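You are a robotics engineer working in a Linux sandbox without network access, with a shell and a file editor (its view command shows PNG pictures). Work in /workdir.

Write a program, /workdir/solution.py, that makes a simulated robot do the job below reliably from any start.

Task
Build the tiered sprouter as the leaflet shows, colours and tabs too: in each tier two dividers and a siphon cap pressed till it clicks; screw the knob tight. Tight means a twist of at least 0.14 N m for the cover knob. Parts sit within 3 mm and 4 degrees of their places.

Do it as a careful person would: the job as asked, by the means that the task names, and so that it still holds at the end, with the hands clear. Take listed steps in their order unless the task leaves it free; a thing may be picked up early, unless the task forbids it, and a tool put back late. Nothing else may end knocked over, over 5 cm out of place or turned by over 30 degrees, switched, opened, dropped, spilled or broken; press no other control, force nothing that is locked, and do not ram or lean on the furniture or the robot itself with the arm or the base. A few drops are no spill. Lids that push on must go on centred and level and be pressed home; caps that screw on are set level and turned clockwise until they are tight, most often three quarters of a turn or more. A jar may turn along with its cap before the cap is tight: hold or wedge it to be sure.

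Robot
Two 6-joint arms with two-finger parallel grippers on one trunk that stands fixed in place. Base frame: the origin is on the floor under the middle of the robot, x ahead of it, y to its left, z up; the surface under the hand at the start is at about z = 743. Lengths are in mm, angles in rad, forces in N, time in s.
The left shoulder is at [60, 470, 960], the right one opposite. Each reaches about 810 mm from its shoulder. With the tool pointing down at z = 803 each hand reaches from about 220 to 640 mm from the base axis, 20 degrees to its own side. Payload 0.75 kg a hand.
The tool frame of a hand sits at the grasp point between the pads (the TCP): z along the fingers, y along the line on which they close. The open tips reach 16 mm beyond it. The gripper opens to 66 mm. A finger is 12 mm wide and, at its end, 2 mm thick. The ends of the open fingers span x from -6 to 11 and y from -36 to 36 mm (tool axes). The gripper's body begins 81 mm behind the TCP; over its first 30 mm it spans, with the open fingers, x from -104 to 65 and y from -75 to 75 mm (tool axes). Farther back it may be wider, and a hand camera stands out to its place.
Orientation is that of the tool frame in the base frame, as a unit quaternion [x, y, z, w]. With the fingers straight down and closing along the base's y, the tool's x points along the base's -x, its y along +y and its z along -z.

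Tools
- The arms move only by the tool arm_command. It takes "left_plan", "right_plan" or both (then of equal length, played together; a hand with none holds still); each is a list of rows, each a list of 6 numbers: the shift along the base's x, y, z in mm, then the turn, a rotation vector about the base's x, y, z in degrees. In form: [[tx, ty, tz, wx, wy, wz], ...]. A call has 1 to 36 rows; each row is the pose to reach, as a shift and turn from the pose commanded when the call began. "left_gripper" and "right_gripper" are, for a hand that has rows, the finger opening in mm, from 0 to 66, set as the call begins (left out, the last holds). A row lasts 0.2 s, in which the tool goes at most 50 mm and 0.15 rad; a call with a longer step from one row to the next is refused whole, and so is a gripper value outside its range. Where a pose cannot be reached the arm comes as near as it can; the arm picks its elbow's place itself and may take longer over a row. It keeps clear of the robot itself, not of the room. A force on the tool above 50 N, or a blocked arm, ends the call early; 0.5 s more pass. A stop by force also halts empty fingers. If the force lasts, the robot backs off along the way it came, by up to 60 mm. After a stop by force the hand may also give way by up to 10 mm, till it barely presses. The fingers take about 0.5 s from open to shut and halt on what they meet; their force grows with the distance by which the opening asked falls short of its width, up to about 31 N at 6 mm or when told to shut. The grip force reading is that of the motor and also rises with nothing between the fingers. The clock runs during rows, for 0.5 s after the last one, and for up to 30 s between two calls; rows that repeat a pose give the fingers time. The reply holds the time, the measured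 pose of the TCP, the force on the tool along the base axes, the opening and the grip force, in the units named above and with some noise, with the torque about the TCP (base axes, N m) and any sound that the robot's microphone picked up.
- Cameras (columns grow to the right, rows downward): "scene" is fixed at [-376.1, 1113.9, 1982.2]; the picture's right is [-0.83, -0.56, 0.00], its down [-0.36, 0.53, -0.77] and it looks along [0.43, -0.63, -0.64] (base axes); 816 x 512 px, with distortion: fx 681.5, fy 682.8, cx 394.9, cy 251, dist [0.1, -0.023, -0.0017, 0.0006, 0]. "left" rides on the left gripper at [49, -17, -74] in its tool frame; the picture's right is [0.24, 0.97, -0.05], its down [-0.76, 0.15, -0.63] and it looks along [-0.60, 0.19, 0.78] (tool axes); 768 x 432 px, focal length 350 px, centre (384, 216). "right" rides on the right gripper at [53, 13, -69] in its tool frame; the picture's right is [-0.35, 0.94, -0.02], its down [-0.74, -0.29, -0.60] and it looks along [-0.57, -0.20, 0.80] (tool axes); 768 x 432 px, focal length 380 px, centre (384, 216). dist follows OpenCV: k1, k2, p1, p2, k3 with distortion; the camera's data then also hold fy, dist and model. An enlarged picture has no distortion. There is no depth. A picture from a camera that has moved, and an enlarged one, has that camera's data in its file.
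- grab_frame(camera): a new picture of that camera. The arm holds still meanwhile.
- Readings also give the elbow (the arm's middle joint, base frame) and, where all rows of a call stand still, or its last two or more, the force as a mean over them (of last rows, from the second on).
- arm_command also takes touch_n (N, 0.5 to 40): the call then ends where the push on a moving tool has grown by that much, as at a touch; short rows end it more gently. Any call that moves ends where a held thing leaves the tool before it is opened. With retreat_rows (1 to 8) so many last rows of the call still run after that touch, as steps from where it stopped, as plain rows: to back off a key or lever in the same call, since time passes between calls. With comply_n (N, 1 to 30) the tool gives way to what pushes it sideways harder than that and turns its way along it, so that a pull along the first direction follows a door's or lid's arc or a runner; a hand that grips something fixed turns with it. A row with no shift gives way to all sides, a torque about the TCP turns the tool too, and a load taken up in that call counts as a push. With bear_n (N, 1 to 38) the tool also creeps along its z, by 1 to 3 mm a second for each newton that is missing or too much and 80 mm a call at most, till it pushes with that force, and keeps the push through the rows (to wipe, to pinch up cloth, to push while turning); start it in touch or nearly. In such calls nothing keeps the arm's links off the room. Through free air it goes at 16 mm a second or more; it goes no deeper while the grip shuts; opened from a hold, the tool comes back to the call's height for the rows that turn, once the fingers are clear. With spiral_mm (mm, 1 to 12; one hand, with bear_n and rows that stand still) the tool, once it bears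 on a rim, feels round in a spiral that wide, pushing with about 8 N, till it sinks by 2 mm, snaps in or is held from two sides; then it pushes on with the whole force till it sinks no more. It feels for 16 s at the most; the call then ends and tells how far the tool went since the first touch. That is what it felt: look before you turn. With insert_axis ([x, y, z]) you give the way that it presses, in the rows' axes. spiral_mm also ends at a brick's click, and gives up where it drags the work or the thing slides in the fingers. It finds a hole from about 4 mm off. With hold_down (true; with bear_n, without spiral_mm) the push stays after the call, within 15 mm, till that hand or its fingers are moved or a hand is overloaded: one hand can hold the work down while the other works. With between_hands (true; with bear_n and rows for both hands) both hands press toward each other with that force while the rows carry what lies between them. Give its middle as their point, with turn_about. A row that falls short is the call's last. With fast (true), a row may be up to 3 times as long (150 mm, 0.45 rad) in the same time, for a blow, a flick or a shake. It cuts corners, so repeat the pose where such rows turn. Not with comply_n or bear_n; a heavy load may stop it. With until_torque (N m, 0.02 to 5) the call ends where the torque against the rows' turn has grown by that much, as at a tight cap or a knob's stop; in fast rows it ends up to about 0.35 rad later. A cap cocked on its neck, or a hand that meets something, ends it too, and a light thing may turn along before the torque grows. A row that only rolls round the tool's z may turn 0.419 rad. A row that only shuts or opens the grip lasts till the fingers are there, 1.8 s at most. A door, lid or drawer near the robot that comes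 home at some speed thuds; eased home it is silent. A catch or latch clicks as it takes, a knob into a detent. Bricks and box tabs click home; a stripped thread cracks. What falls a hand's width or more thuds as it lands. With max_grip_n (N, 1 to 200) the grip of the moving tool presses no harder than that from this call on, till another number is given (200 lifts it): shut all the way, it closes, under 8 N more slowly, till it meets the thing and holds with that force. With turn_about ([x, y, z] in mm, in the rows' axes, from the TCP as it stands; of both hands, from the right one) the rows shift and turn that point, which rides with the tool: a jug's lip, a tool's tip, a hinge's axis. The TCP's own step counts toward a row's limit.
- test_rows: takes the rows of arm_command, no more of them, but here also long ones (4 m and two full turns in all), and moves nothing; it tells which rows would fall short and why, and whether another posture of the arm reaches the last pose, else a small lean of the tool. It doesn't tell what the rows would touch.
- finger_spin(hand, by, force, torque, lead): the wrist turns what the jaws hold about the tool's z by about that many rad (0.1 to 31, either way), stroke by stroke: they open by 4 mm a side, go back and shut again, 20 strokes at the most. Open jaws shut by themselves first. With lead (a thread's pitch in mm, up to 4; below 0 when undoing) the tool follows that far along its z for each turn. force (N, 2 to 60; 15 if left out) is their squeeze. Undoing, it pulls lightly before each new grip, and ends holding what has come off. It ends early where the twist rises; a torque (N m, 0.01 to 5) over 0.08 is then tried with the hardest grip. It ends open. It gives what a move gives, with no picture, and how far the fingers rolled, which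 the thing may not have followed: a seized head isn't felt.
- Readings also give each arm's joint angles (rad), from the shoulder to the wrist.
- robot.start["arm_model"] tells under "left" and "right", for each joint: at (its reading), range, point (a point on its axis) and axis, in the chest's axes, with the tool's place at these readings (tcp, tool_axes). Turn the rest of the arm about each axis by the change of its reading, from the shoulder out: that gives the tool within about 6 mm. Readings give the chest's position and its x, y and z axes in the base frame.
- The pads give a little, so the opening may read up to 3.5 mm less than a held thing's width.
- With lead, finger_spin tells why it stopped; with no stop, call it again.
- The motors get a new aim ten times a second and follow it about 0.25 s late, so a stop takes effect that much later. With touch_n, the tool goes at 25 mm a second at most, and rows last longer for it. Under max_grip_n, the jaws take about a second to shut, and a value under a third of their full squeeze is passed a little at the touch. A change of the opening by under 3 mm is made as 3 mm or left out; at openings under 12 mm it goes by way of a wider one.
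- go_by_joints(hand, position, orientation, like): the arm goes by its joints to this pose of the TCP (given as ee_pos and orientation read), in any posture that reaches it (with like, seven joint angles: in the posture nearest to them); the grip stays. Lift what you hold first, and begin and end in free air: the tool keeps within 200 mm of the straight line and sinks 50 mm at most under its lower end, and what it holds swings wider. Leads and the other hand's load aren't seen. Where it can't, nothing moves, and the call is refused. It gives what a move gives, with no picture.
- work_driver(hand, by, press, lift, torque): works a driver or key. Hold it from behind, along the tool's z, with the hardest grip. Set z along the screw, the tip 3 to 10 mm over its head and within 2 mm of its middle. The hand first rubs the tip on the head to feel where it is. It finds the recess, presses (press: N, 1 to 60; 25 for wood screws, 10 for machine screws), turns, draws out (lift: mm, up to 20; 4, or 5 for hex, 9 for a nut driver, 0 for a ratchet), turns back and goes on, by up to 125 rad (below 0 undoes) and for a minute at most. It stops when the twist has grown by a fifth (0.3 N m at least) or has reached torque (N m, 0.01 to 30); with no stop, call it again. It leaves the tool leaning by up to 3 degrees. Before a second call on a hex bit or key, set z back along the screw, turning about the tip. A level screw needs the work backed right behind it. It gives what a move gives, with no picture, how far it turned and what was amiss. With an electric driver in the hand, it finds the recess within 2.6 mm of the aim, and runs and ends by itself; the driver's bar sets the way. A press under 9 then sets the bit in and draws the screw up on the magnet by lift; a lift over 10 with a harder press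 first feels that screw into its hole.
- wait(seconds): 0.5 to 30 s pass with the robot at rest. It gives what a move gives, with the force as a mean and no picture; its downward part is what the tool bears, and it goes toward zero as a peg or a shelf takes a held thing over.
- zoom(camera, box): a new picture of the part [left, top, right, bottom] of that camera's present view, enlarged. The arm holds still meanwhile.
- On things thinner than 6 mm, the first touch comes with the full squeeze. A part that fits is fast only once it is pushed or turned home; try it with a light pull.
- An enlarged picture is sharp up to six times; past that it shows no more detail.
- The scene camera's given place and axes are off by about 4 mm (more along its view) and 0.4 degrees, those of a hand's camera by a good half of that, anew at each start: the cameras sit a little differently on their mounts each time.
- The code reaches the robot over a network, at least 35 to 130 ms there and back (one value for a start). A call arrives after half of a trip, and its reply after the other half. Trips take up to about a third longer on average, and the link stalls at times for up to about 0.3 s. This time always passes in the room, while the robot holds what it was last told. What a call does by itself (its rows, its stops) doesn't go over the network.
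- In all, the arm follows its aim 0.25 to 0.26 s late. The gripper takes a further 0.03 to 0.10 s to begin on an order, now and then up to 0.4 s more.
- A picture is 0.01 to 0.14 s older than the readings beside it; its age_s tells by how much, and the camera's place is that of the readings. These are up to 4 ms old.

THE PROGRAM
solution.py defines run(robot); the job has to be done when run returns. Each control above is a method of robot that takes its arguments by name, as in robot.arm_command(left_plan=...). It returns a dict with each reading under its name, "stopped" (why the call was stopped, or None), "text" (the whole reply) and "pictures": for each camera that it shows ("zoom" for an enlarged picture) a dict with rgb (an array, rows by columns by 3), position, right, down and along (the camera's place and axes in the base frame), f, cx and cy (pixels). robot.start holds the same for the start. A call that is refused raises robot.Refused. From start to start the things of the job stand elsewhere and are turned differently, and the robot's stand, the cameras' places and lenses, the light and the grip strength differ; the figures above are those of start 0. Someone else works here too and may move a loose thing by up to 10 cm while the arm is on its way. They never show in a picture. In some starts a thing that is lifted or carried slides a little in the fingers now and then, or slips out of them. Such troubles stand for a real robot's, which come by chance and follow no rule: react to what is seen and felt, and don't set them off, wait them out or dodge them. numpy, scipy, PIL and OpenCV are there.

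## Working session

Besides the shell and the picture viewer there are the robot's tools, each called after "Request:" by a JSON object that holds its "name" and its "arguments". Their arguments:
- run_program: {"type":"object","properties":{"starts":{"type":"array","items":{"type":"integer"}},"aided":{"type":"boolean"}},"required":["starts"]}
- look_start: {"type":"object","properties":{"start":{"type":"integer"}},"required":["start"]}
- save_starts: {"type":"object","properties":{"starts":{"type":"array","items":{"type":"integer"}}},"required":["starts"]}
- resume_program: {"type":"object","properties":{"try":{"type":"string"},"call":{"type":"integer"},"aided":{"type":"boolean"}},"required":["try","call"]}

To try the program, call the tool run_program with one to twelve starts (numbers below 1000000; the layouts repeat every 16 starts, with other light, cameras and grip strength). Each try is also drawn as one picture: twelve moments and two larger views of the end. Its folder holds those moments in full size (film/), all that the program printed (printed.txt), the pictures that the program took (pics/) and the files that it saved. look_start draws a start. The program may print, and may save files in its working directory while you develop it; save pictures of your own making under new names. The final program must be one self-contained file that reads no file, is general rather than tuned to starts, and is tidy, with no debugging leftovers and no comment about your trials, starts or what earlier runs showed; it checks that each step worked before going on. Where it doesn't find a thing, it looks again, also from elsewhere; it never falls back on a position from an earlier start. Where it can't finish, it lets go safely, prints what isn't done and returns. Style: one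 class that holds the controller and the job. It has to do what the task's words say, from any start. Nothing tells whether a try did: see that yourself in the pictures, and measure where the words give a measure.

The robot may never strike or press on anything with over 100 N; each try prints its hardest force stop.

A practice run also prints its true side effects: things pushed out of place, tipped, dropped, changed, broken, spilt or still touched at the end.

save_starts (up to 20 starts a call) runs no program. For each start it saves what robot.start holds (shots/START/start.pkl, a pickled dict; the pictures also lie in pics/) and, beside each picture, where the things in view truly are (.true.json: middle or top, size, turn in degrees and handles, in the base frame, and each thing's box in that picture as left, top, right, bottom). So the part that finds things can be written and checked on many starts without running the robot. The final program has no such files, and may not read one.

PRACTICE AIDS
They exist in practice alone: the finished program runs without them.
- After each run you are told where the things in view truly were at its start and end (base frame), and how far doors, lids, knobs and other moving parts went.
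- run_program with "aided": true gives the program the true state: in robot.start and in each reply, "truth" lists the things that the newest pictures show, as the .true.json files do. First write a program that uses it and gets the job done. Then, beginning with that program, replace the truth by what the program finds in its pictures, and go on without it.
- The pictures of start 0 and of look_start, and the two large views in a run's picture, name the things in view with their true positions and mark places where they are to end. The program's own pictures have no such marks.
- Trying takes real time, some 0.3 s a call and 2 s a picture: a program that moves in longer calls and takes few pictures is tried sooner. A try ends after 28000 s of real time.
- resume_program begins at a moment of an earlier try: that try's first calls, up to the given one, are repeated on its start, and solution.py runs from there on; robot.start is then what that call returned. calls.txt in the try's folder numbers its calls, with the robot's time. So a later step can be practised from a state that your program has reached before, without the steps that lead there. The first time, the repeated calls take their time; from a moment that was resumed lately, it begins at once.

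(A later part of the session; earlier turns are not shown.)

```bash
cd /workdir && ls -la . dev tmp runs && cat mk.sh && cat dev/p1.py
```

```text
.:
total 96
drwxr-xr-x  8 agent agent  4096 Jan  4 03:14 .
drwxr-xr-x 22 root  root   4096 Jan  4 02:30 ..
drwxr-xr-x  2 agent agent  4096 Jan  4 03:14 dev
-rwxr-xr-x  1 agent agent   452 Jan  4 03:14 mk.sh
drwxr-xr-x  2 agent agent  4096 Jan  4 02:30 pics
drwxr-xr-x 21 agent agent  4096 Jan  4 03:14 runs
drwxr-xr-x 38 agent agent  4096 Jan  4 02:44 shots
-rw-r--r--  1 agent agent 60905 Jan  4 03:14 solution.py
drwxr-xr-x  3 agent agent  4096 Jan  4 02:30 start0
drwxr-xr-x  2 agent agent  4096 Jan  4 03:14 tmp

dev:
total 92
drwxr-xr-x 2 agent agent  4096 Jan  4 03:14 .
drwxr-xr-x 8 agent agent  4096 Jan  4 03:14 ..
-rw-r--r-- 1 agent agent  5024 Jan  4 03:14 dbg.py
-rw-r--r-- 1 agent agent  8015 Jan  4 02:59 fit0.py
-rw-r--r-- 1 agent agent  3908 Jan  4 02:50 kin.py
-rw-r--r-- 1 agent agent 19200 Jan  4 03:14 p1.py
-rw-r--r-- 1 agent agent 21057 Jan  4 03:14 p2.py
-rw-r--r-- 1 agent agent 12696 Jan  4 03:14 p3.py
-rw-r--r-- 1 agent agent  2895 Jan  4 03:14 p4.py

runs:
total 84
drwxr-xr-x 21 agent agent 4096 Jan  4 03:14 .
drwxr-xr-x  8 agent agent 4096 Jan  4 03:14 ..
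drwxr-xr-x  4 agent agent 4096 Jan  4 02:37 002_start2
drwxr-xr-x  4 agent agent 4096 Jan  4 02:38 003_start8
drwxr-xr-x  4 agent agent 4096 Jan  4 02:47 005_start0
drwxr-xr-x  4 agent agent 4096 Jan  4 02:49 006_start0
drwxr-xr-x  4 agent agent 4096 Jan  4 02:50 006_start1
drwxr-xr-x  4 agent agent 4096 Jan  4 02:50 006_start13
drwxr-xr-x  4 agent agent 4096 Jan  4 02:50 006_start2
drwxr-xr-x  4 agent agent 4096 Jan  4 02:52 007_start0
drwxr-xr-x  4 agent agent 4096 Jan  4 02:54 008_start0
drwxr-xr-x  4 agent agent 4096 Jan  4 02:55 009_start0
drwxr-xr-x  4 agent agent 4096 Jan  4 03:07 010_start0
drwxr-xr-x  4 agent agent 4096 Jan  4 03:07 010_start1
drwxr-xr-x  4 agent agent 4096 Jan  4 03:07 010_start13
drwxr-xr-x  4 agent agent 4096 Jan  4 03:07 010_start2
drwxr-xr-x  4 agent agent 4096 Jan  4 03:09 011_start0
drwxr-xr-x  4 agent agent 4096 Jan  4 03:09 011_start1
drwxr-xr-x  4 agent agent 4096 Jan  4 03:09 011_start13
drwxr-xr-x  4 agent agent 4096 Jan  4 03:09 011_start2
drwxr-xr-x  6 agent agent 4096 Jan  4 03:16 012_start0

tmp:
total 15956
drwxr-xr-x 2 agent agent    4096 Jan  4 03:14 .
drwxr-xr-x 8 agent agent    4096 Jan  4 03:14 ..
-rw-r--r-- 1 agent agent    1418 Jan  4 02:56 V.pkl
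-rw-r--r-- 1 agent agent 1659201 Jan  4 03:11 a.png
-rw-r--r-- 1 agent agent     654 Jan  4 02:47 an1.py
-rw-r--r-- 1 agent agent 2699612 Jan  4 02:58 b.png
-rw-r--r-- 1 agent agent     479 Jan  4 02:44 cams.py
-rw-r--r-- 1 agent agent    2589 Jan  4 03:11 fing.py
-rw-r--r-- 1 agent agent    1068 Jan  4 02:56 geo.py
-rw-r--r-- 1 agent agent    2138 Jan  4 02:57 geo2.py
-rw-r--r-- 1 agent agent    1317 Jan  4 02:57 geo3.py
-rw-r--r-- 1 agent agent     921 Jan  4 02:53 hs.py
-rw-r--r-- 1 agent agent    1815 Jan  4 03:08 hy.py
-rw-r--r-- 1 agent agent    1867 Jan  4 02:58 kerr.py
-rw-r--r-- 1 agent agent   34152 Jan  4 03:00 kerr0.pkl
-rw-r--r-- 1 agent agent   36280 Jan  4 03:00 kerr1.pkl
-rw-r--r-- 1 agent agent   32036 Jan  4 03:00 kerr13.pkl
-rw-r--r-- 1 agent agent   34158 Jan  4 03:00 kerr2.pkl
-rw-r--r-- 1 agent agent    1435 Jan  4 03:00 kreg.py
-rw-r--r-- 1 agent agent 2570944 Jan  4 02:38 leaf.png
-rw-r--r-- 1 agent agent     564 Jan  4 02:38 leaf.py
-rw-r--r-- 1 agent agent    1169 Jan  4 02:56 meas.py
-rw-r--r-- 1 agent agent     659 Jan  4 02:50 mont.py
-rw-r--r-- 1 agent agent 4528759 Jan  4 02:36 sc0.png
-rw-r--r-- 1 agent agent 4583530 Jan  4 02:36 sc1.png
-rw-r--r-- 1 agent agent   60905 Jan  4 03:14 sol.py
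-rw-r--r-- 1 agent agent     981 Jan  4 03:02 top.py
-rw-r--r-- 1 agent agent     750 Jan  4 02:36 tr.py
-rw-r--r-- 1 agent agent     811 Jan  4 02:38 util.py
#!/bin/bash
# mk.sh final | mk.sh [main code] [resume snapshot]
cd /workdir
if [ "$1" = final ]; then cat dev/p[1-9].py > solution.py; else
cat dev/p[1-9].py dev/dbg.py > solution.py
python3 - "${1:-b.build()}" "$2" >> solution.py <<'P'
import sys,os
print('MAIN =',repr(sys.argv[1])); print('RESUME =',repr(os.path.abspath(sys.argv[2]) if sys.argv[2] else None))
P
cp solution.py tmp/sol.py
fi
python3 -c "import runpy; runpy.run_path('solution.py')"
"""Builds the tiered sprouter.

Wire models of the parts are fitted to the hand cameras' pictures. One Kalman filter holds the parts' poses, their
common size and the errors of both arms and cameras. One hand sets each part in while the other one watches from the
side. Lengths are in mm, angles in rad; poses are 4 x 4 matrices, and a part's origin is the middle of its underside.
"""
from types import SimpleNamespace as Record

import cv2
import numpy as np
from numpy import pi, radians
from numpy.linalg import inv, norm
from scipy.spatial import ConvexHull
from scipy.spatial.transform import Rotation

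X, Y, Z = 0, 1, 2


# ---------------------------------------------------------------- geometry

def turn(axis, angle):
    """Rotations about a coordinate axis, one for each angle."""
    pose = np.zeros(np.shape(angle) + (4, 4))
    i, j = (axis + 1) % 3, (axis + 2) % 3
    pose[..., axis, axis] = pose[..., 3, 3] = 1
    pose[..., i, i] = pose[..., j, j] = np.cos(angle)
    pose[..., j, i] = np.sin(angle)
    pose[..., i, j] = -pose[..., j, i]
    return pose


def shift(x=0., y=0., z=0.):
    """Translations, one for each set of coordinates."""
    pose = np.zeros(np.broadcast(x, y, z).shape + (4, 4)) + np.eye(4)
    pose[..., X, 3], pose[..., Y, 3], pose[..., Z, 3] = x, y, z
    return pose


def rigid(axes, position):
    u, _, vt = np.linalg.svd(axes)
    pose = shift(*position)
    pose[:3, :3] = u @ vt
    return pose


def product(*factors):
    """All products of one pose from each factor."""
    poses = np.eye(4)[None]
    for factor in factors:
        poses = (poses[:, None] @ np.reshape(factor, (-1, 4, 4))).reshape(-1, 4, 4)
    return poses


def nudged(pose, change):
    """The pose shifted by change[:3] and turned about its own origin by change[3:]."""
    moved = pose.copy()
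    moved[:3, 3] += change[:3]
    moved[:3, :3] = cv2.Rodrigues(np.array(change[3:], float))[0] @ pose[:3, :3]
    return moved


def change_between(start, end):
    return np.r_[end[:3, 3] - start[:3, 3], Rotation.from_matrix(end[:3, :3] @ start[:3, :3].T).as_rotvec()]


def apply(pose, points):
    points = np.asarray(points, float)
    offset = pose[..., None, :3, 3] if points.ndim > 1 else pose[..., :3, 3]
    return points @ np.swapaxes(pose[..., :3, :3], -1, -2) + offset


def unit(vectors):
    return vectors / np.maximum(norm(vectors, axis=-1, keepdims=True), 1e-9)


def ramp(value, zero, one):
    return np.clip((value - zero) / (one - zero), 0, 1)


def around(count):
    return np.arange(count) * 2 * pi / count


def lean(pose):
    """Angle between a pose's z axis and the upward direction."""
    return np.arccos(np.clip(pose[..., Z, Z], -1, 1))


def twists(axes, points):
    """Columns (velocity at the room's origin, spin) of unit turns about the given axes through the given points."""
    return np.vstack([np.cross(points, axes).T, axes.T])


# ---------------------------------------------------------------- arms

SHOULDERS = {'left': np.array([60., 470., 960.]), 'right': np.array([60., -470., 960.])}
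UPPER_ARM, FOREARM, HAND = np.hypot(300, 59.55), 300., 199.7
CROOK = np.arctan2(59.55, 300)
STRETCH = 598.
JOINT_AXES = (Z, Y, Y, X, Y, X)
LOWEST_JOINTS = np.array([-2., -1.6, .2, -1.7, .3, -2.95])
HIGHEST_JOINTS = np.array([2., 1.19, 3.05, 1.7, 2.13, 2.95])
STIFFNESS = 1e3 * np.array([43, 265, 227, 78, 37, 10])
OPEN = 66.
TIP = np.array([3.4, 0., 16.])
DOWN = turn(Y, pi)


def links(shoulder, joints):
    """Frames of the six joints and, last, of the tool."""
    q = np.moveaxis(joints, -1, 0)
    frames = [shift(*shoulder) @ turn(Z, q[0])]
    for step in (turn(Y, q[1] + CROOK), shift(z=UPPER_ARM) @ turn(Y, q[2] - CROOK - pi / 2),
                 shift(FOREARM) @ turn(X, q[3]), turn(Y, q[4]), turn(X, q[5]), turn(Y, pi / 2) @ shift(z=HAND)):
        frames.append(frames[-1] @ step)
    return frames


def joint_twists(frames):
    return twists(np.array([frame[:3, axis] for frame, axis in zip(frames, JOINT_AXES)]),
                  np.array([frame[:3, 3] for frame in frames[:6]]))


def levers(frames):
    """How far the hand's weight hangs out from each joint, as a share of the most."""
    hand = apply(frames[-1], (0, 0, -140))
    arms = [frame[..., X, axis] * (frame[..., Y, 3] - hand[..., Y]) - frame[..., Y, axis] * (frame[..., X, 3] - hand[..., X])
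            for frame, axis in zip(frames, JOINT_AXES)]
    return np.stack(arms, -1) / (600, 600, 300, 60, 60, 60)


def resting_lags(shoulder, joints):
    """Where each joint comes to rest against its command, having moved up and having moved down."""
    load = levers(links(shoulder, joints))
    return (1e-3 * ((-2.5, -8, -1.5, -2.5, -3.5, -3) + load * (0, 15, 0, 0, 0, 0)),
            1e-3 * ((2.5, 4, 8, 2.5, 4.5, 3) + load * (0, 48, 8, 0, 0, 0)))


def joints_for(shoulder, pose):
    """Joint angles for tool poses (as near as the arm's length allows), and the stretch that the poses ask for."""
    wrist = pose[..., :3, 3] - HAND * pose[..., :3, Z] - shoulder
    stretch = norm(wrist, axis=-1)
    span = np.clip(stretch, 20, STRETCH + 4)
    waist = np.arctan2(wrist[..., Y], wrist[..., X])
    slope = np.arctan2(norm(wrist[..., :2], axis=-1), wrist[..., Z])
    slope -= np.arccos((UPPER_ARM ** 2 + span ** 2 - FOREARM ** 2) / (2 * UPPER_ARM * span))
    bend = np.arccos((span ** 2 - UPPER_ARM ** 2 - FOREARM ** 2) / (2 * UPPER_ARM * FOREARM))
    rest = turn(Y, pi / 2 - slope - bend) @ turn(Z, -waist) @ pose @ turn(Y, -pi / 2)
    return np.stack([waist, slope - CROOK, bend + CROOK, np.arctan2(rest[..., 1, 0], -rest[..., 2, 0]),
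                     np.arccos(np.clip(rest[..., 0, 0], -1, 1)), np.arctan2(rest[..., 0, 1], rest[..., 0, 2])],
                    -1), stretch


def finger_section(depth, side):
    """Corners of a finger's cross-section at some depth from its tip, with the pad at y = 0."""
    wide = min(depth, 56)
    return [[x, side * y, TIP[Z] - depth] for x in (-1.6 - .4 * wide, 8.5 + .28 * wide)
            for y in (.08 * depth, 2.1 + .44 * wide)]


def hand_spheres(opening, camera):
    """Middles (in the tool frame) and radii of spheres that cover the fingers, the gripper's body and its cameras."""
    spheres = [[0, y, -94, 22] for y in (-60, -30, 0, 30, 60)]
    spheres += [[0, 0, -135, 36], [0, 0, -190, 42], [-78, 0, -130, 36], [*apply(camera, (0, 0, -9)), 15]]
    for side in (-1, 1):
        for depth in (0, 4, 8, 13, 19, 26, 34, 44, 56, 70):
            corners = np.array(finger_section(depth, side)) + (0, side * opening / 2, 0)
            spheres += [[*point, 0] for point in (*corners, (corners[1] + corners[3]) / 2)]
    return np.array(spheres)


# ---------------------------------------------------------------- the parts, at their nominal size

def rounded(half_x, half_y, radius, z, x=0.):
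    """Outline of a rectangle with round corners, anticlockwise from above."""
    return np.array([[x + sx * (half_x - radius) + radius * np.cos(a), sy * (half_y - radius) + radius * np.sin(a), z]
                     for k, (sx, sy) in enumerate([(1, 1), (-1, 1), (-1, -1), (1, -1)])
                     for a in np.linspace(0, pi / 2, 5) + k * pi / 2])


def circle(radius, z, x=0., count=40):
    return np.c_[x + radius * np.cos(around(count)), radius * np.sin(around(count)), np.full(count, z)]


def lathe(*profile, x=0., count=40):
    return np.vstack([circle(radius, z, x, count) for radius, z in profile])


def slab(half_x, half_y, radius, low, high, bevel, x=0.):
    """Corner points of a block with round corners and bevelled edges."""
    steps = [(bevel * (1 - np.cos(a)), bevel * (1 - np.sin(a))) for a in radians([0, 30, 60, 90])]
    return np.vstack([rounded(half_x - inset, half_y - inset, max(radius - inset, .01), z, x)
                      for inset, rise in steps for z in (low + rise, high - rise)])


def block(xs, ys, zs):
    return np.array([[x, y, z] for x in xs for y in ys for z in zs], float)


def tray(half_x, half_y, wall, low, floor, high):
    """Floor and four walls as blocks."""
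    xs, ys = (2 - half_x, half_x - 2), (2 - half_y, half_y - 2)
    return ([block(xs, ys, (low, floor))]
            + [block(xs, (side * half_y, side * (half_y - wall)), (low, high)) for side in (-1, 1)]
            + [block((side * half_x, side * (half_x - wall)), ys, (low, high)) for side in (-1, 1)])


def outline(points, tone=None, sure=True):
    """The silhouette of a convex body. Edges that are not sure may be missing in a good picture."""
    return Record(points=points, closed=True, convex=True, tone=tone, sure=sure)


def border(points, tone=None, sure=True, closed=True):
    """A line on a surface, with the tone (the part's own if left out) on its left-hand side."""
    return Record(points=np.array(points, float), closed=closed, convex=False, tone=tone, sure=sure)


def shape(edges, solids, margin=-.5, **traits):
    """A model: edges to look for, and convex solids that hide things (grown by the margin) and stand in the way."""
    faces = [np.unique(ConvexHull(points).equations.round(5), axis=0) for points in solids]
    corners = np.vstack(solids)
    return Record(edges=edges, solids=solids, margin=margin, planes=np.vstack(faces), corners=corners,
                  starts=np.cumsum([0] + [len(planes) for planes in faces[:-1]]), height=corners[:, Z].max(),
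                  radius=norm(corners - (0, 0, corners[:, Z].max() / 2), axis=1).max(), **traits)


def pinches(places, tilts):
    """Poses of the fingertips with their lowest point at the places, closing along their y and tilted about it."""
    tilts = radians(tilts)
    return product(places, shift(z=5 * abs(np.sin(tilts))) @ turn(Y, tilts), DOWN)


def finger(side):
    line = np.array([[15.5, 17.1, -19], [8.2, 2.2, 16.2], [8.7, 0, 16], [-1.5, 0, 16], [-13.8, 3.3, -19]]) * (1, side, 1)
    body = np.vstack([finger_section(depth, side) for depth in (0, 56, 75)])
    return shape([border(line[::side], closed=False)], [body], margin=1.5)


BOTH_WAYS = turn(Z, [0, pi])
UPRIGHT = np.eye(4)
TILTS = (-32, -24, -16, -8, 0, 8, 16, 24, 32)
STEM_X, SLOT_X = 50.1, 24.
LABEL = np.array([[-26, -59.6, 8], [26, -59.6, 8], [26, -59.6, 32], [-26, -59.6, 32]])

BASE = shape(
    [outline(slab(78, 58, 6, 0, 42, 1.5))],
    tray(78, 58, 5, 0, 4, 42),
    stances=[UPRIGHT], twins=BOTH_WAYS, cell=3., yaws=around(72)[:36], entry=0., across=5.5, gape=26.,
    grips=pinches(product(BOTH_WAYS, [shift(0, 55.3, 19), shift(75.3, 0, 19) @ turn(Z, pi / 2)], BOTH_WAYS), TILTS))
TIER = shape(
    [outline(slab(75, 55, 6, 6, 40, 1)), outline(slab(71.7, 51.7, 2, 0, 9, 1.5), sure=False),
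     outline(slab(10, 20, 1.5, 31, 35, 1.5, 83), sure=False), border(circle(2, 22, STEM_X)[::-1], sure=False)],
    tray(75, 55, 2.4, 6, 8, 40) + [block((-71, 71), (-51, 51), (0, 8)), block((74, 93), (-20, 20), (31, 35))],
    stances=[UPRIGHT], twins=UPRIGHT[None], cell=3., yaws=around(72), entry=6., across=2.4, gape=22.,
    grips=pinches(product([shift(0, 53.8, 19), shift(0, -53.8, 19), shift(-73.8, 0, 19) @ turn(Z, pi / 2)], BOTH_WAYS),
                  TILTS))
COVER = shape(
    [border(rounded(74.8, 54.8, 6, 10))] + [border(rounded(1, 30, .01, 10, x)[::-1]) for x in (-56, -48, -40, 40, 48, 56)],
    [block((-73, 73), (-53, 53), (0, 10)), lathe((11, 9), (11, 21), count=12), lathe((3.5, 20), (3.5, 31), count=8)],
    stances=[UPRIGHT], twins=BOTH_WAYS, cell=3., yaws=around(72)[:36], entry=6., across=22., gape=42.,
    grips=pinches(turn(Z, around(16)) @ shift(z=11.5), TILTS[1:-1]))
DIVIDER = shape(
    [border(rounded(2, 51.3, .01, 24)), outline(block((-2, 2), (-51.3, 51.3), (0, 24)), sure=False)],
    [block((-2, 2), (-51.3, 51.3), (0, 24))],
    stances=[UPRIGHT], twins=BOTH_WAYS, cell=1.4, yaws=around(180)[:90], entry=32., across=4., gape=17.,
    grips=pinches(product(shift(0, (-16, 0, 16), 10), turn(Z, [-pi / 2, pi / 2])), TILTS))
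CAP = shape(
    [outline(lathe((8, 0), (8, 18), (6, 20))), border(circle(4, 0), 'light')],
    [lathe((8, 0), (8, 18), (6, 20), count=12)],
    stances=[UPRIGHT, shift(-10, 0, 8) @ turn(Y, pi / 2), shift(z=20) @ DOWN], twins=None, cell=.8, yaws=around(24),
    entry=12., across=16., gape=30., grips=pinches(turn(Z, around(16)) @ shift(z=10), TILTS))
KNOB = shape(
    [outline(lathe((14.3, 3), (15, 4), (15, 17), (14.4, 18.4), (13, 19)))],
    [lathe((14.3, 3), (15, 4), (15, 17), (13, 19), count=12), lathe((9, 0), (9, 4), count=8)],
    stances=[UPRIGHT, shift(-10, 0, 15) @ turn(Y, pi / 2), shift(z=19) @ DOWN], twins=None, cell=1., yaws=around(24),
    entry=10., across=30., gape=48., grips=pinches(turn(Z, around(16)) @ shift(z=6), TILTS) @ shift(TIP[X]))
FINGERS = {side: finger(side) for side in (-1, 1)}


def depth_in(model, points):
    """How far points in the model's frame lie outside its solids (a lower bound; below zero inside)."""
    heights = points @ model.planes[:, :3].T + model.planes[:, 3]
    return np.maximum.reduceat(heights, model.starts, axis=-1).min(-1)


def hidden_by(model, points, eye):
    """Which points the model's solids hide from the eye; all in the model's frame."""
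    normals, offsets = model.planes[:, :3], model.planes[:, 3] - model.margin
    near, far = points @ normals.T + offsets, eye @ normals.T + offsets
    crossing = near / (near - far + 1e-12)
    enters = np.maximum.reduceat(np.where(near > 0, np.where(far > 0, 2, crossing), 0), model.starts, axis=1)
    leaves = np.minimum.reduceat(np.where((near <= 0) & (far > 0), crossing, 1), model.starts, axis=1)
    return (enters < leaves).any(1)


# ---------------------------------------------------------------- pictures

HUES = {'green': (105, 22, .3), 'yellow': (46, 12, .52), 'orange': (22, 11, .52), 'red': (-3, 15, .5),
        'dark green': (132, 24, .25)}


def tone_measures(rgb, tone):
    """For each pixel: how surely it has the tone (0 to 1), and a value that drops where the tone ends."""
    hue, saturation, value = np.moveaxis(cv2.cvtColor(np.ascontiguousarray(rgb, 'f4'), cv2.COLOR_RGB2HSV), -1, 0)
    if tone == 'white':
        return ramp(saturation, .42, .26) * ramp(value, 25, 50), .6 * np.log(value + 20) - saturation
    if tone == 'light':
        return np.ones_like(value), np.log(value + 10)
    if tone == 'black':
        return ramp(value, 75, 50), -np.log(value + 10)
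    middle, width, least = HUES[tone]
    off = abs((hue - middle + 180) % 360 - 180)
    return (ramp(off, width + 3, width - 3) * ramp(saturation, least - .08, least + .08) * ramp(value, 12, 30),
            saturation * value / (value + 10) * ramp(off, width + 14, width - 6))


def project(view, points):
    """Pixels and camera coordinates of points in the room."""
    local = apply(inv(view.pose), points)
    return view.centre + view.f * local[..., :2] / np.maximum(local[..., 2:], 1), local


def in_picture(view, pixels, margin=3):
    return ((pixels > margin) & (pixels < np.array(view.size) - 1 - margin)).all(-1)


def edge_points(model, eye, focal, spacing):
    """Points along the model's edges, so many pixels apart as seen from the eye: places, directions, edge numbers."""
    segments, numbers = [], []
    for number, edge in enumerate(model.edges):
        points = edge.points
        if edge.convex:
            ahead = unit(np.clip(eye, points.min(0), points.max(0)) - eye)
            right = unit(np.cross(ahead, (.3, .5, .81)))
            local = (points - eye) @ np.array([right, np.cross(ahead, right), ahead]).T
            flat = 1000 * local[:, :2] / np.maximum(local[:, 2:], .1)
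            points = points[cv2.convexHull(flat.astype('f4'), clockwise=True, returnPoints=False)[:, 0]]
        pairs = np.stack([points, np.roll(points, -1, 0)], 1)[:None if edge.closed else -1]
        segments.append(pairs)
        numbers += [number] * len(pairs)
    first, last = np.moveaxis(np.vstack(segments) - eye, 1, 0)
    lengths = norm(unit(first) - unit(last), axis=1) * focal + 1e-9
    ends = np.cumsum(lengths)
    along = np.arange(spacing / 2, ends[-1], np.clip(ends[-1] / 120, 1.5, spacing))
    i = np.searchsorted(ends, along)
    share = 1 - (ends[i] - along) / lengths[i]
    near, far = share * norm(first[i], axis=1), (1 - share) * norm(last[i], axis=1)
    steps = last[i] - first[i]
    return eye + first[i] + steps * (near / (near + far))[:, None], unit(steps), np.array(numbers)[i]


def edge_evidence(rgb, pixels, normals, tones, reach):
    """Along each outward normal, pixel by pixel: how much it looks like the end of the tone, and where exactly."""
    steps = np.arange(-reach - 6, reach + 7)
    profile = 0
    for aside in (-1.6, 0, 1.6):
        grid = (pixels + aside * normals[:, ::-1] * (1, -1))[:, None] + normals[:, None] * steps[:, None]
        profile += cv2.remap(rgb, grid.astype('f4'), None, cv2.INTER_LINEAR, borderMode=cv2.BORDER_REPLICATE) / 3

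    def at(values, offset):
        return values[:, 6 + offset:7 + offset + 2 * reach]

    slope = 2 * norm(np.gradient(profile, axis=1), axis=2)
    before, here, after = at(slope, -1), at(slope, 0), at(slope, 1)
    places = steps[6:-6] + np.clip((before - after) / (2 * np.minimum(before + after - 2 * here, -1e-3)), -.5, .5)
    sure, level = np.zeros((2,) + slope.shape)
    for tone in set(tones):
        sure[tones == tone], level[tones == tone] = tone_measures(profile[tones == tone], tone)
    drop = sum(weight * (at(level, -k) - at(level, k)) for k, weight in enumerate((.25, .25, .2, .1, .1, .1), 1))
    drop = np.clip(drop / np.clip(.8 * drop.max(1, keepdims=True), .12, .45), 0, 1)
    peaks = (here >= before) & (here > after)
    return peaks * here ** 2 / (here ** 2 + 50) * np.maximum(at(sure, -4), at(sure, -2)) * drop ** 2, places


def best_slide(evidence, normals, reach):
    """The shift in the picture that brings most points of an outline onto edges."""
    width = 2 * (reach // 10) + 3
    spread = cv2.blur(cv2.dilate(evidence.astype('f4'), np.ones((1, width))), (width, 1))
    slides = np.mgrid[-reach:reach + 1:2, -reach:reach + 1:2].reshape(2, -1).T
    slides = slides[norm(slides, axis=1) <= reach]
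    votes = spread[np.arange(len(normals)), np.rint(slides @ normals.T).astype(int) + reach].sum(1)
    return slides[np.argmax(votes * (1 - .2 * (slides ** 2).sum(1) / reach ** 2))]


def support(weights, normals):
    """The share of an outline that was found, weighing the direction in which least of it was found."""
    if len(weights) < 8:
        return 0.
    facing = (normals @ np.array([np.cos(around(16)[:8]), np.sin(around(16)[:8])])) ** 4
    return (weights.mean() + ((weights @ facing + weights.mean()) / (facing.sum(0) + 1)).min()) / 2


def fill_hull(image, points, value):
    hull = cv2.convexHull(np.rint(np.clip(points, -4000, 4000) * 8).astype('i4'))
    cv2.fillConvexPoly(image, hull, value, shift=3)


def from_above(view, image, low, high, cell, z):
    """The image as it would lie on the level z between two corners (x, y): rows run along x, columns along y."""
    x, y = np.meshgrid(np.arange(low[X], high[X], cell), np.arange(low[Y], high[Y], cell), indexing='ij')
    pixels = project(view, np.dstack([x, y, np.full_like(x, z)]))[0]
    return cv2.remap(image.astype('f4'), np.clip(pixels, -9, 9999).astype('f4'), None, cv2.INTER_LINEAR)
```

```bash
cd /workdir && cat dev/p2.py
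```

```text
MAP_LOW, MAP_HIGH, MAP_CELL = np.array([160., -600.]), np.array([800., 620.]), 4.
TABLE, BOARD = 1, 2
WANDER = (1.2, 1.2, 1.2, .005, .005, .005)


class Builder:
    """Finds the parts, plans the moves and builds the sprouter."""

    def __init__(self, robot):
        self.robot = robot
        self.state, self.covariance = np.zeros(0), np.zeros((0, 0))
        self.unknowns([.05])
        self.table = self.node(None, shift(z=743), (0, 0, 9, 0, 0, 0))
        self.board = self.node(self.table, shift(z=8.2), (0, 0, .5, 0, 0, 0))
        self.left, self.right = self.arms = [self.new_arm(name) for name in SHOULDERS]
        self.base = self.part('base', BASE, 'white')
        self.tiers = [self.part(f'{colour} tier', TIER, colour) for colour in ('green', 'yellow', 'orange')]
        self.cover = self.part('cover', COVER, 'white')
        self.dividers = [self.part(f'divider {n}', DIVIDER, 'white') for n in range(1, 7)]
        self.caps = [self.part(f'siphon cap {n}', CAP, 'red') for n in range(1, 4)]
        self.knob = self.part('knob', KNOB, 'dark green')
        self.large = [*self.tiers, self.cover, self.base]
        self.parts = [*self.large, *self.dividers, *self.caps, self.knob]
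        self.ground_votes = np.zeros((3, *np.ceil((MAP_HIGH - MAP_LOW) / MAP_CELL).astype(int)))
        self.area = block((0, 430), (-700, 700), (0,))[:, :2]
        self.reply = robot.start
        self.read(robot.start)

    # ------------------------------------------------------------ what is known

    def unknowns(self, deviations):
        """Adds entries to the filter's state and returns their indices."""
        at = np.arange(len(deviations)) + len(self.state)
        self.state = np.pad(self.state, (0, len(at)))
        self.covariance = np.pad(self.covariance, (0, len(at)))
        self.covariance[at, at] = np.square(deviations)
        return at

    def node(self, parent, home, deviations=(0,) * 6, name=None, **traits):
        """A frame that rides on its parent: at its home, but for six entries of the state."""
        at = self.unknowns(deviations)
        return Record(name=name or f'frame {at[0]}', parent=parent, home=home, at=at, **traits)

    def part(self, name, model, tone):
        return self.node(self.table, np.eye(4), name=name, model=model, tone=tone, known=False, fitted=False,
                         sized=True)

    def new_arm(self, name):
        start, picture = self.robot.start, self.robot.start['pictures'][name]
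        tool = rigid(Rotation.from_quat(start[f'{name}_orientation']).as_matrix(), start[f'{name}_ee_pos'])
        mount = inv(tool) @ rigid(np.transpose([picture[k] for k in ('right', 'down', 'along')]), picture['position'])
        ray = unit(TIP - mount[:3, 3])
        side = unit(np.cross((0, 1, 0), ray))
        arm = self.node(None, np.eye(4), WANDER, name, shoulder=SHOULDERS[name], joints=None, aim=None, held=None,
                        bias=np.zeros(6), opening=OPEN, width=OPEN, force=np.zeros(3), f=picture['f'],
                        gaze=rigid(np.transpose([side, np.cross(ray, side), ray]), mount[:3, 3]))
        arm.errors = self.unknowns([.015, .015, .02, .05, .05, .05] + [0, .01, .01, .005, .005, 0] + [8, 8, 8])
        arm.camera = self.node(arm, mount, (1.8, 1.8, 2.2, .003, .003, .003))
        arm.fingers = {side: self.node(arm, np.eye(4), (.3, .2, .3, 0, 0, 0), model=model, tone='black', sized=False)
                       for side, model in FINGERS.items()}
        return arm

    def size(self, thing=None):
        """The parts' size against the nominal one."""
        return 1 + self.state[0] if thing is None or thing.sized else 1.

    def sized(self, poses):
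        poses = np.array(poses)
        poses[..., :3, 3] *= self.size()
        return poses

    def frame(self, node):
        """A node's pose in the room, and the twist that each entry of the state gives it."""
        outer, motion = np.eye(4), np.zeros((6, len(self.state)))
        if node.parent:
            outer, motion = self.frame(node.parent)
        elif node in self.arms:
            offsets, sag, stand = np.split(self.state[node.errors], [6, 12])
            frames = links(node.shoulder + stand, node.joints + offsets + sag * node.load)
            outer, columns = frames[-1], joint_twists(frames)
            motion[:, node.errors] = np.c_[columns, columns * node.load, np.eye(6, 3)]
        pose = outer @ nudged(node.home, self.state[node.at])
        motion[:3, node.at[:3]] = outer[:3, :3]
        motion[:, node.at[3:]] = twists(outer[:3, :3].T, pose[:3, 3])
        return pose, motion

    def pose(self, node):
        return self.frame(node)[0]

    def placing(self, thing, pose=None):
        """Takes the model's points into the room."""
        return (self.pose(thing) if pose is None else pose) @ np.diag([self.size(thing)] * 3 + [1])

    def middle(self, thing, pose=None):
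        return apply(self.placing(thing, pose), (0, 0, thing.model.height / 2))

    def level(self, surface):
        return self.pose(surface)[Z, 3]

    def put(self, thing, parent, pose, deviations, pivot=None):
        """From now on the thing rides on the parent, about at this pose."""
        thing.parent, thing.home, thing.known = parent, inv(self.pose(parent)) @ pose, True
        self.state[thing.at] = self.covariance[thing.at] = self.covariance[:, thing.at] = 0
        self.loosen(thing, deviations, pivot)

    def loosen(self, thing, deviations, pivot=None):
        """The thing may have shifted, and turned about the pivot or its middle, by so much (in its parent's axes)."""
        pivot = self.middle(thing) if pivot is None else pivot
        lever = (self.pose(thing)[:3, 3] - pivot) @ self.pose(thing.parent)[:3, :3]
        spread = np.eye(6)
        spread[:3, 3:] = np.cross(np.eye(3), lever).T
        spread *= deviations
        self.covariance[np.ix_(thing.at, thing.at)] += spread @ spread.T

    def remember(self, thing):
        return self.state.copy(), self.covariance.copy(), thing.parent, thing.home, getattr(thing, 'known', True)

    def recall(self, thing, memory):
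        state, covariance, thing.parent, thing.home, thing.known = memory
        self.state, self.covariance = state.copy(), covariance.copy()

    def known(self, things=None):
        return [thing for thing in (self.parts if things is None else things) if thing.known]

    # ------------------------------------------------------------ seeing

    def look(self, arm, things=(), margin=15.):
        """A picture of the arm's camera, enlarged round the things."""
        view = Record(arm=arm, pose=self.pose(arm.camera), f=arm.f, centre=np.array([384., 216.]), size=(768, 432))
        box = None
        if things:
            pixels, local = project(view, np.vstack([apply(self.placing(t), t.model.corners) for t in things]))
            pad = margin * view.f / np.maximum(local[:, 2:], 30)
            low, high = np.clip([(pixels - pad).min(0), (pixels + pad).max(0)], 0, view.size)
            half = view.centre * max(.2, *((high - low) / view.size))
            middle = np.clip((low + high) / 2, half, view.size - half)
            if half[0] < 350:
                box = np.rint([*(middle - half), *(middle + half)]).astype(int).tolist()
        reply = self.robot.zoom(camera=arm.name, box=box) if box else self.robot.grab_frame(camera=arm.name)
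        picture = reply['pictures']['zoom' if box else arm.name]
        view.rgb = cv2.GaussianBlur(np.asarray(picture['rgb'], 'f4'), (0, 0), .7)
        view.f, view.size = picture['f'], view.rgb.shape[1::-1]
        view.centre = np.array([picture['cx'], picture['cy']]) - .5
        return view

    def occluders(self):
        return self.known() + [finger for arm in self.arms for finger in arm.fingers.values()]

    def in_sight(self, view, points):
        """Which points of the room lie in the picture with nothing known in front of them."""
        view.pose = self.pose(view.arm.camera)
        eye = view.pose[:3, 3]
        pixels, local = project(view, points)
        seen = in_picture(view, pixels) & (local[:, Z] > 10)
        rays = unit(points - eye)
        for other in self.occluders():
            placing = self.placing(other)
            if seen.any() and norm(np.cross(rays[seen], placing[:3, 3] - eye), axis=1).min() < 1.5 * other.model.radius:
                seen[seen] = ~hidden_by(other.model, apply(inv(placing), points[seen]), apply(inv(placing), eye))
        return seen

    def sight(self, view, thing):
        """The points of the thing's edges that the view should show."""
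        placing, edges = self.placing(thing), thing.model.edges
        eye = apply(inv(placing), self.pose(view.arm.camera)[:3, 3])
        points, directions, numbers = edge_points(thing.model, eye, view.f, 6)
        seen = self.in_sight(view, apply(placing, points))
        sure = np.array([edge.sure for edge in edges])[numbers]
        pixels, onward = (project(view, apply(placing, p[seen]))[0] for p in (points, points + .1 * directions))
        return Record(view=view, thing=thing, points=points[seen], pixels=pixels, numbers=numbers[seen],
                      normals=unit(onward - pixels)[:, ::-1] * (-1, 1), sure=sure[seen], share=seen[sure].mean(),
                      tones=np.array([edge.tone or thing.tone for edge in edges])[numbers[seen]])

    def slopes(self, sight):
        """How far the sight's points now lie along their normals, how that changes with the state, and px per mm."""
        view, size = sight.view, self.size(sight.thing)
        (pose, own), (view.pose, camera) = self.frame(sight.thing), self.frame(view.arm.camera)
        places = apply(pose, sight.points * size)
        pixels, local = project(view, places)
        scale = view.f / np.maximum(local[:, Z], 1)
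        pull = np.c_[sight.normals, -(sight.normals * (pixels - view.centre)).sum(1) / view.f]
        pull = pull * scale[:, None] @ view.pose[:3, :3].T
        slopes = np.c_[pull, np.cross(places, pull)] @ (own - camera)
        slopes[:, 0] = sight.thing.sized * (pull * (places - pose[:3, 3])).sum(1) / size
        return ((pixels - sight.pixels) * sight.normals).sum(1), slopes, scale

    def match(self, sight, most):
        """Notes the likeliest edges near each point of a sight, as far out as it may be wrong."""
        slopes = self.slopes(sight)[1][::4]
        doubt = np.sqrt(((slopes @ self.covariance) * slopes).sum(1).max())
        sight.reach = int(min(most, 3 * doubt + 7)) // 2 * 2
        evidence, places = edge_evidence(sight.view.rgb, sight.pixels, sight.normals, sight.tones, sight.reach)
        sight.slide = sight.normals @ best_slide(evidence, sight.normals, sight.reach) if most > 10 else 0
        best = np.argsort(-evidence, 1)[:, :5]
        sight.evidence, sight.places = np.take_along_axis(evidence, best, 1), np.take_along_axis(places, best, 1)

    def fit(self, thing, views):
        """Updates the filter so that the thing's model lies on the views' edges, and tells how well it does."""
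        prior, sights = self.state.copy(), []
        for most in (48, 10, 4):
            sights = [sight for sight in (self.sight(view, thing) for view in views) if len(sight.points) > 7]
            if not sights:
                return Record(quality=0., score=0., share=0., surprise=0., sights=[])
            for sight in sights:
                self.match(sight, most)
            for step, narrowing in enumerate((3, 4, 5, 6.5)):
                normal, pull = 0, 0
                for sight in sights:
                    moved, slopes, scale = self.slopes(sight)
                    blur = np.hypot(max(sight.reach / narrowing, .9), .12 * scale)
                    misses = sight.places - moved[:, None]
                    offsets = misses - np.reshape(sight.slide, (-1, 1)) * (step == 0)
                    odds = sight.evidence * np.exp(-.5 * (offsets / blur[:, None]) ** 2)
                    total = odds.sum(1)
                    sight.weights = 1.12 * total / (total + .12)
                    trust = sight.weights * min(1, 70 / len(total)) / (1 + blur ** 2 / 2 + (.25 * scale) ** 2)
                    normal = normal + slopes.T @ (slopes * trust[:, None])
                    pull = pull + slopes.T @ (trust * (odds * misses).sum(1) / (total + 1e-9))
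                used = np.flatnonzero(np.diag(normal))
                square = np.ix_(used, used)
                gain = inv(np.eye(len(used)) + normal[square] @ self.covariance[square])
                force = gain @ (pull + normal @ (self.state - prior))[used]
                self.state = prior + self.covariance[:, used] @ force
        surprise = force @ self.covariance[square] @ force
        shrunk = self.covariance - self.covariance[:, used] @ gain @ normal[square] @ self.covariance[used]
        self.covariance = (shrunk + shrunk.T) / 2
        counts = np.array([min(sight.sure.sum(), 60) for sight in sights]) + 1e-9
        supports = [support(sight.weights[sight.sure], sight.normals[sight.sure]) for sight in sights]
        return Record(quality=np.average(supports, weights=counts), surprise=surprise, sights=sights,
                      score=np.mean(np.concatenate([sight.weights for sight in sights])),
                      share=max(sight.share for sight in sights))

    def track(self, thing, views, slack=None, least=.6):
        """Looks for the thing close to where it is thought to be. Nothing is learnt unless it is found."""
        memory = self.remember(thing)
        if slack is not None:
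            self.loosen(thing, slack, apply(self.pose(thing.parent), TIP) if thing.parent in self.arms else None)
        result = self.fit(thing, views)
        if result.quality > least and result.surprise < 30:
            return result
        self.recall(thing, memory)
        return None

    def try_poses(self, thing, views, poses, slack=4., least=.62, share=.45, tipped=.004):
        """Fits a loose thing from each of the poses and keeps the best fit, if it is good. Returns the fits."""
        memory, results = self.remember(thing), []
        for pose in poses:
            swing = min(slack / thing.model.radius, .25)
            self.put(thing, self.table, pose, (slack, slack, 5, tipped, tipped, swing))
            result = self.fit(thing, views)
            result.memory = self.remember(thing)
            self.recall(thing, memory)
            if result.quality > least and result.surprise < 30 and result.share > share:
                results.append(result)
        results.sort(key=lambda result: -result.score)
        if results:
            self.recall(thing, results[0].memory)
        return results

    def uncovered(self, view, but=None):
        """Mask of the pixels that show neither a finger nor a known thing."""
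        view.pose = self.pose(view.arm.camera)
        mask = np.ones(view.size[::-1], 'u1')
        for thing in self.occluders():
            if thing is not but:
                placing = self.placing(thing)
                for solid in thing.model.solids:
                    pixels, local = project(view, apply(placing, solid))
                    if local[:, Z].min() > 0 or thing.parent is view.arm:
                        fill_hull(mask, pixels, 0)
        return cv2.erode(mask, np.ones((5, 5)))

    def likeness(self, view, thing, free):
        """For each pixel: from 1 where it looks like the thing to -1 where it doesn't."""
        sure, level = tone_measures(view.rgb, thing.tone)
        if thing.model is DIVIDER:
            width = int(14 * view.f / (view.pose[Z, 3] - self.level(self.board))) | 1
            sure = sure * ramp(cv2.morphologyEx(level, cv2.MORPH_TOPHAT, np.ones((width, width))), .08, .3)
        elif thing.tone == 'white':
            grey = view.rgb.min(2)
            usual = np.percentile(grey[(free * sure > .5) & (grey > 35)], 30) if (free * sure > .5).any() else 255
            sure = sure * ramp(grey / min(usual, 125), 1.15, 1.45)
        return (2 * sure - 1) * free

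    def spot(self, view, thing, stance, near=None, radius=150.):
        """Poses, best first, in which the thing would explain a patch of the view, resting in this stance."""
        model, cell, ground = thing.model, thing.model.cell, self.level(self.table) + 6
        likeness = self.likeness(view, thing, self.uncovered(view, thing))
        eye = view.pose[:3, 3]
        near, radius = (eye[:2], 1.5 * (eye[Z] - ground)) if near is None else (near[:2], radius)
        low, high = np.maximum(near - radius, MAP_LOW), np.minimum(near + radius, MAP_HIGH)
        if (high - low).min() < 20:
            return []
        yaws = model.yaws[:1] if model.twins is None and abs(stance[Z, Z]) > .9 else model.yaws
        turned = turn(Z, yaws) @ self.sized(stance)
        thin = model is DIVIDER and stance is UPRIGHT
        solids = [apply(self.placing(thing, turned), solid) for solid in ([model.edges[0].points] if thin else model.solids)]
        z = ground + max(solid[..., Z].max() for solid in solids)
        half, tile = int((1.15 * model.radius + 1.3 * min(model.height, 30)) / cell), int(100 / cell)
        flat = from_above(view, cv2.blur(likeness, (2, 2)), low - half * cell, high + half * cell, cell, z)
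        scores, which = np.zeros((2, len(flat) - 2 * half, flat.shape[1] - 2 * half))
        for i, j in np.mgrid[:len(scores):tile, :scores.shape[1]:tile].reshape(2, -1).T:
            patch = flat[i:i + tile + 2 * half, j:j + tile + 2 * half]
            place = np.array([*(low + cell * (np.array([i, j]) + np.array(patch.shape) / 2 - half)), ground])
            for k in range(len(yaws)):
                inside = np.zeros((2 * half + 1,) * 2, 'f4')
                for solid in solids:
                    rays = solid[k] + place - eye
                    shadow = (eye + rays * ((z - eye[Z]) / rays[:, 2:]) - place)[:, :2]
                    fill_hull(inside, shadow[:, ::-1] / cell + half, 1)
                if (patch > 0).sum() < .3 * inside.sum():
                    break
                rim = cv2.dilate(inside, np.ones((7, 7))) - inside
                score = cv2.matchTemplate(patch, .6 * inside / inside.sum() - .4 * rim / rim.sum(), cv2.TM_CCORR)
                here = np.s_[i:i + tile, j:j + tile]
                which[here][score > scores[here]] = k
                scores[here] = np.maximum(score, scores[here])
        poses = []
        while scores.max() > .33 and len(poses) < 9:
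            peak = np.unravel_index(scores.argmax(), scores.shape)
            k = int(which[peak])
            poses.append(shift(*(low + cell * np.array(peak)), ground) @ turned[k])
            footprint = np.vstack([solid[k] for solid in solids])[:, None] * 1.5 + circle(4, 0, count=6)
            fill_hull(scores, (footprint.reshape(-1, 3)[:, :2] / cell + peak)[:, ::-1], 0)
        return poses

    def discover(self, view, things, near=None, radius=150.):
        """Looks all over the view for those of the things that aren't known."""
        for kind in {(id(thing.model), thing.tone): thing for thing in things if not thing.known}.values():
            missing = [t for t in things if t.model is kind.model and t.tone == kind.tone and not t.known]
            poses = [pose for stance in kind.model.stances for pose in self.spot(view, kind, stance, near, radius)]
            failures = 0
            while missing and poses and failures < 3:
                close = [norm(self.middle(kind, pose) - self.middle(kind, poses[0])) < 12 for pose in poses]
                rivals = [pose for pose, is_close in zip(poses, close) if is_close]
                poses = [pose for pose, is_close in zip(poses, close) if not is_close]
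                if self.try_poses(missing[0], [view], rivals, share=.7 if kind.tone == 'white' else .55):
                    missing.pop(0)
                else:
                    failures += 1

    def map_ground(self, view):
        """Notes where the view shows bare table, bare board or something else."""
        free = self.uncovered(view)
        z = self.level(self.table) + 4
        rgb = from_above(view, cv2.blur(view.rgb, (3, 3)), MAP_LOW, MAP_HIGH, MAP_CELL, z) + 1
        cells = MAP_LOW + MAP_CELL * np.moveaxis(np.indices(rgb.shape[:2]), 0, -1)
        distance = norm(cells - view.pose[:2, 3], axis=2) / (view.pose[Z, 3] - z)
        seen = (from_above(view, free, MAP_LOW, MAP_HIGH, MAP_CELL, z) > .99) & (distance < 1.4)
        warmth = np.log(rgb[..., 0] / rgb[..., 2])
        inner = seen & (cells[..., X] > 340) & (self.beyond(cells) < 0)
        if inner.sum() < 500:
            return
        grey = np.median(rgb[inner & (warmth < np.percentile(warmth[inner], 5) + .12)], 0)
        warmth -= np.log(grey[0] / grey[2])
        light = rgb.sum(2) / grey.sum()
        kind = np.where((abs(warmth) < .16) & (light > .55) & (light < 1.5), TABLE,
                        np.where((warmth > .2) & (warmth < .9) & (light > .8), BOARD, 0))
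        for k, votes in enumerate(self.ground_votes):
            votes += (seen & (kind == k)) / (1 + distance ** 2)
```

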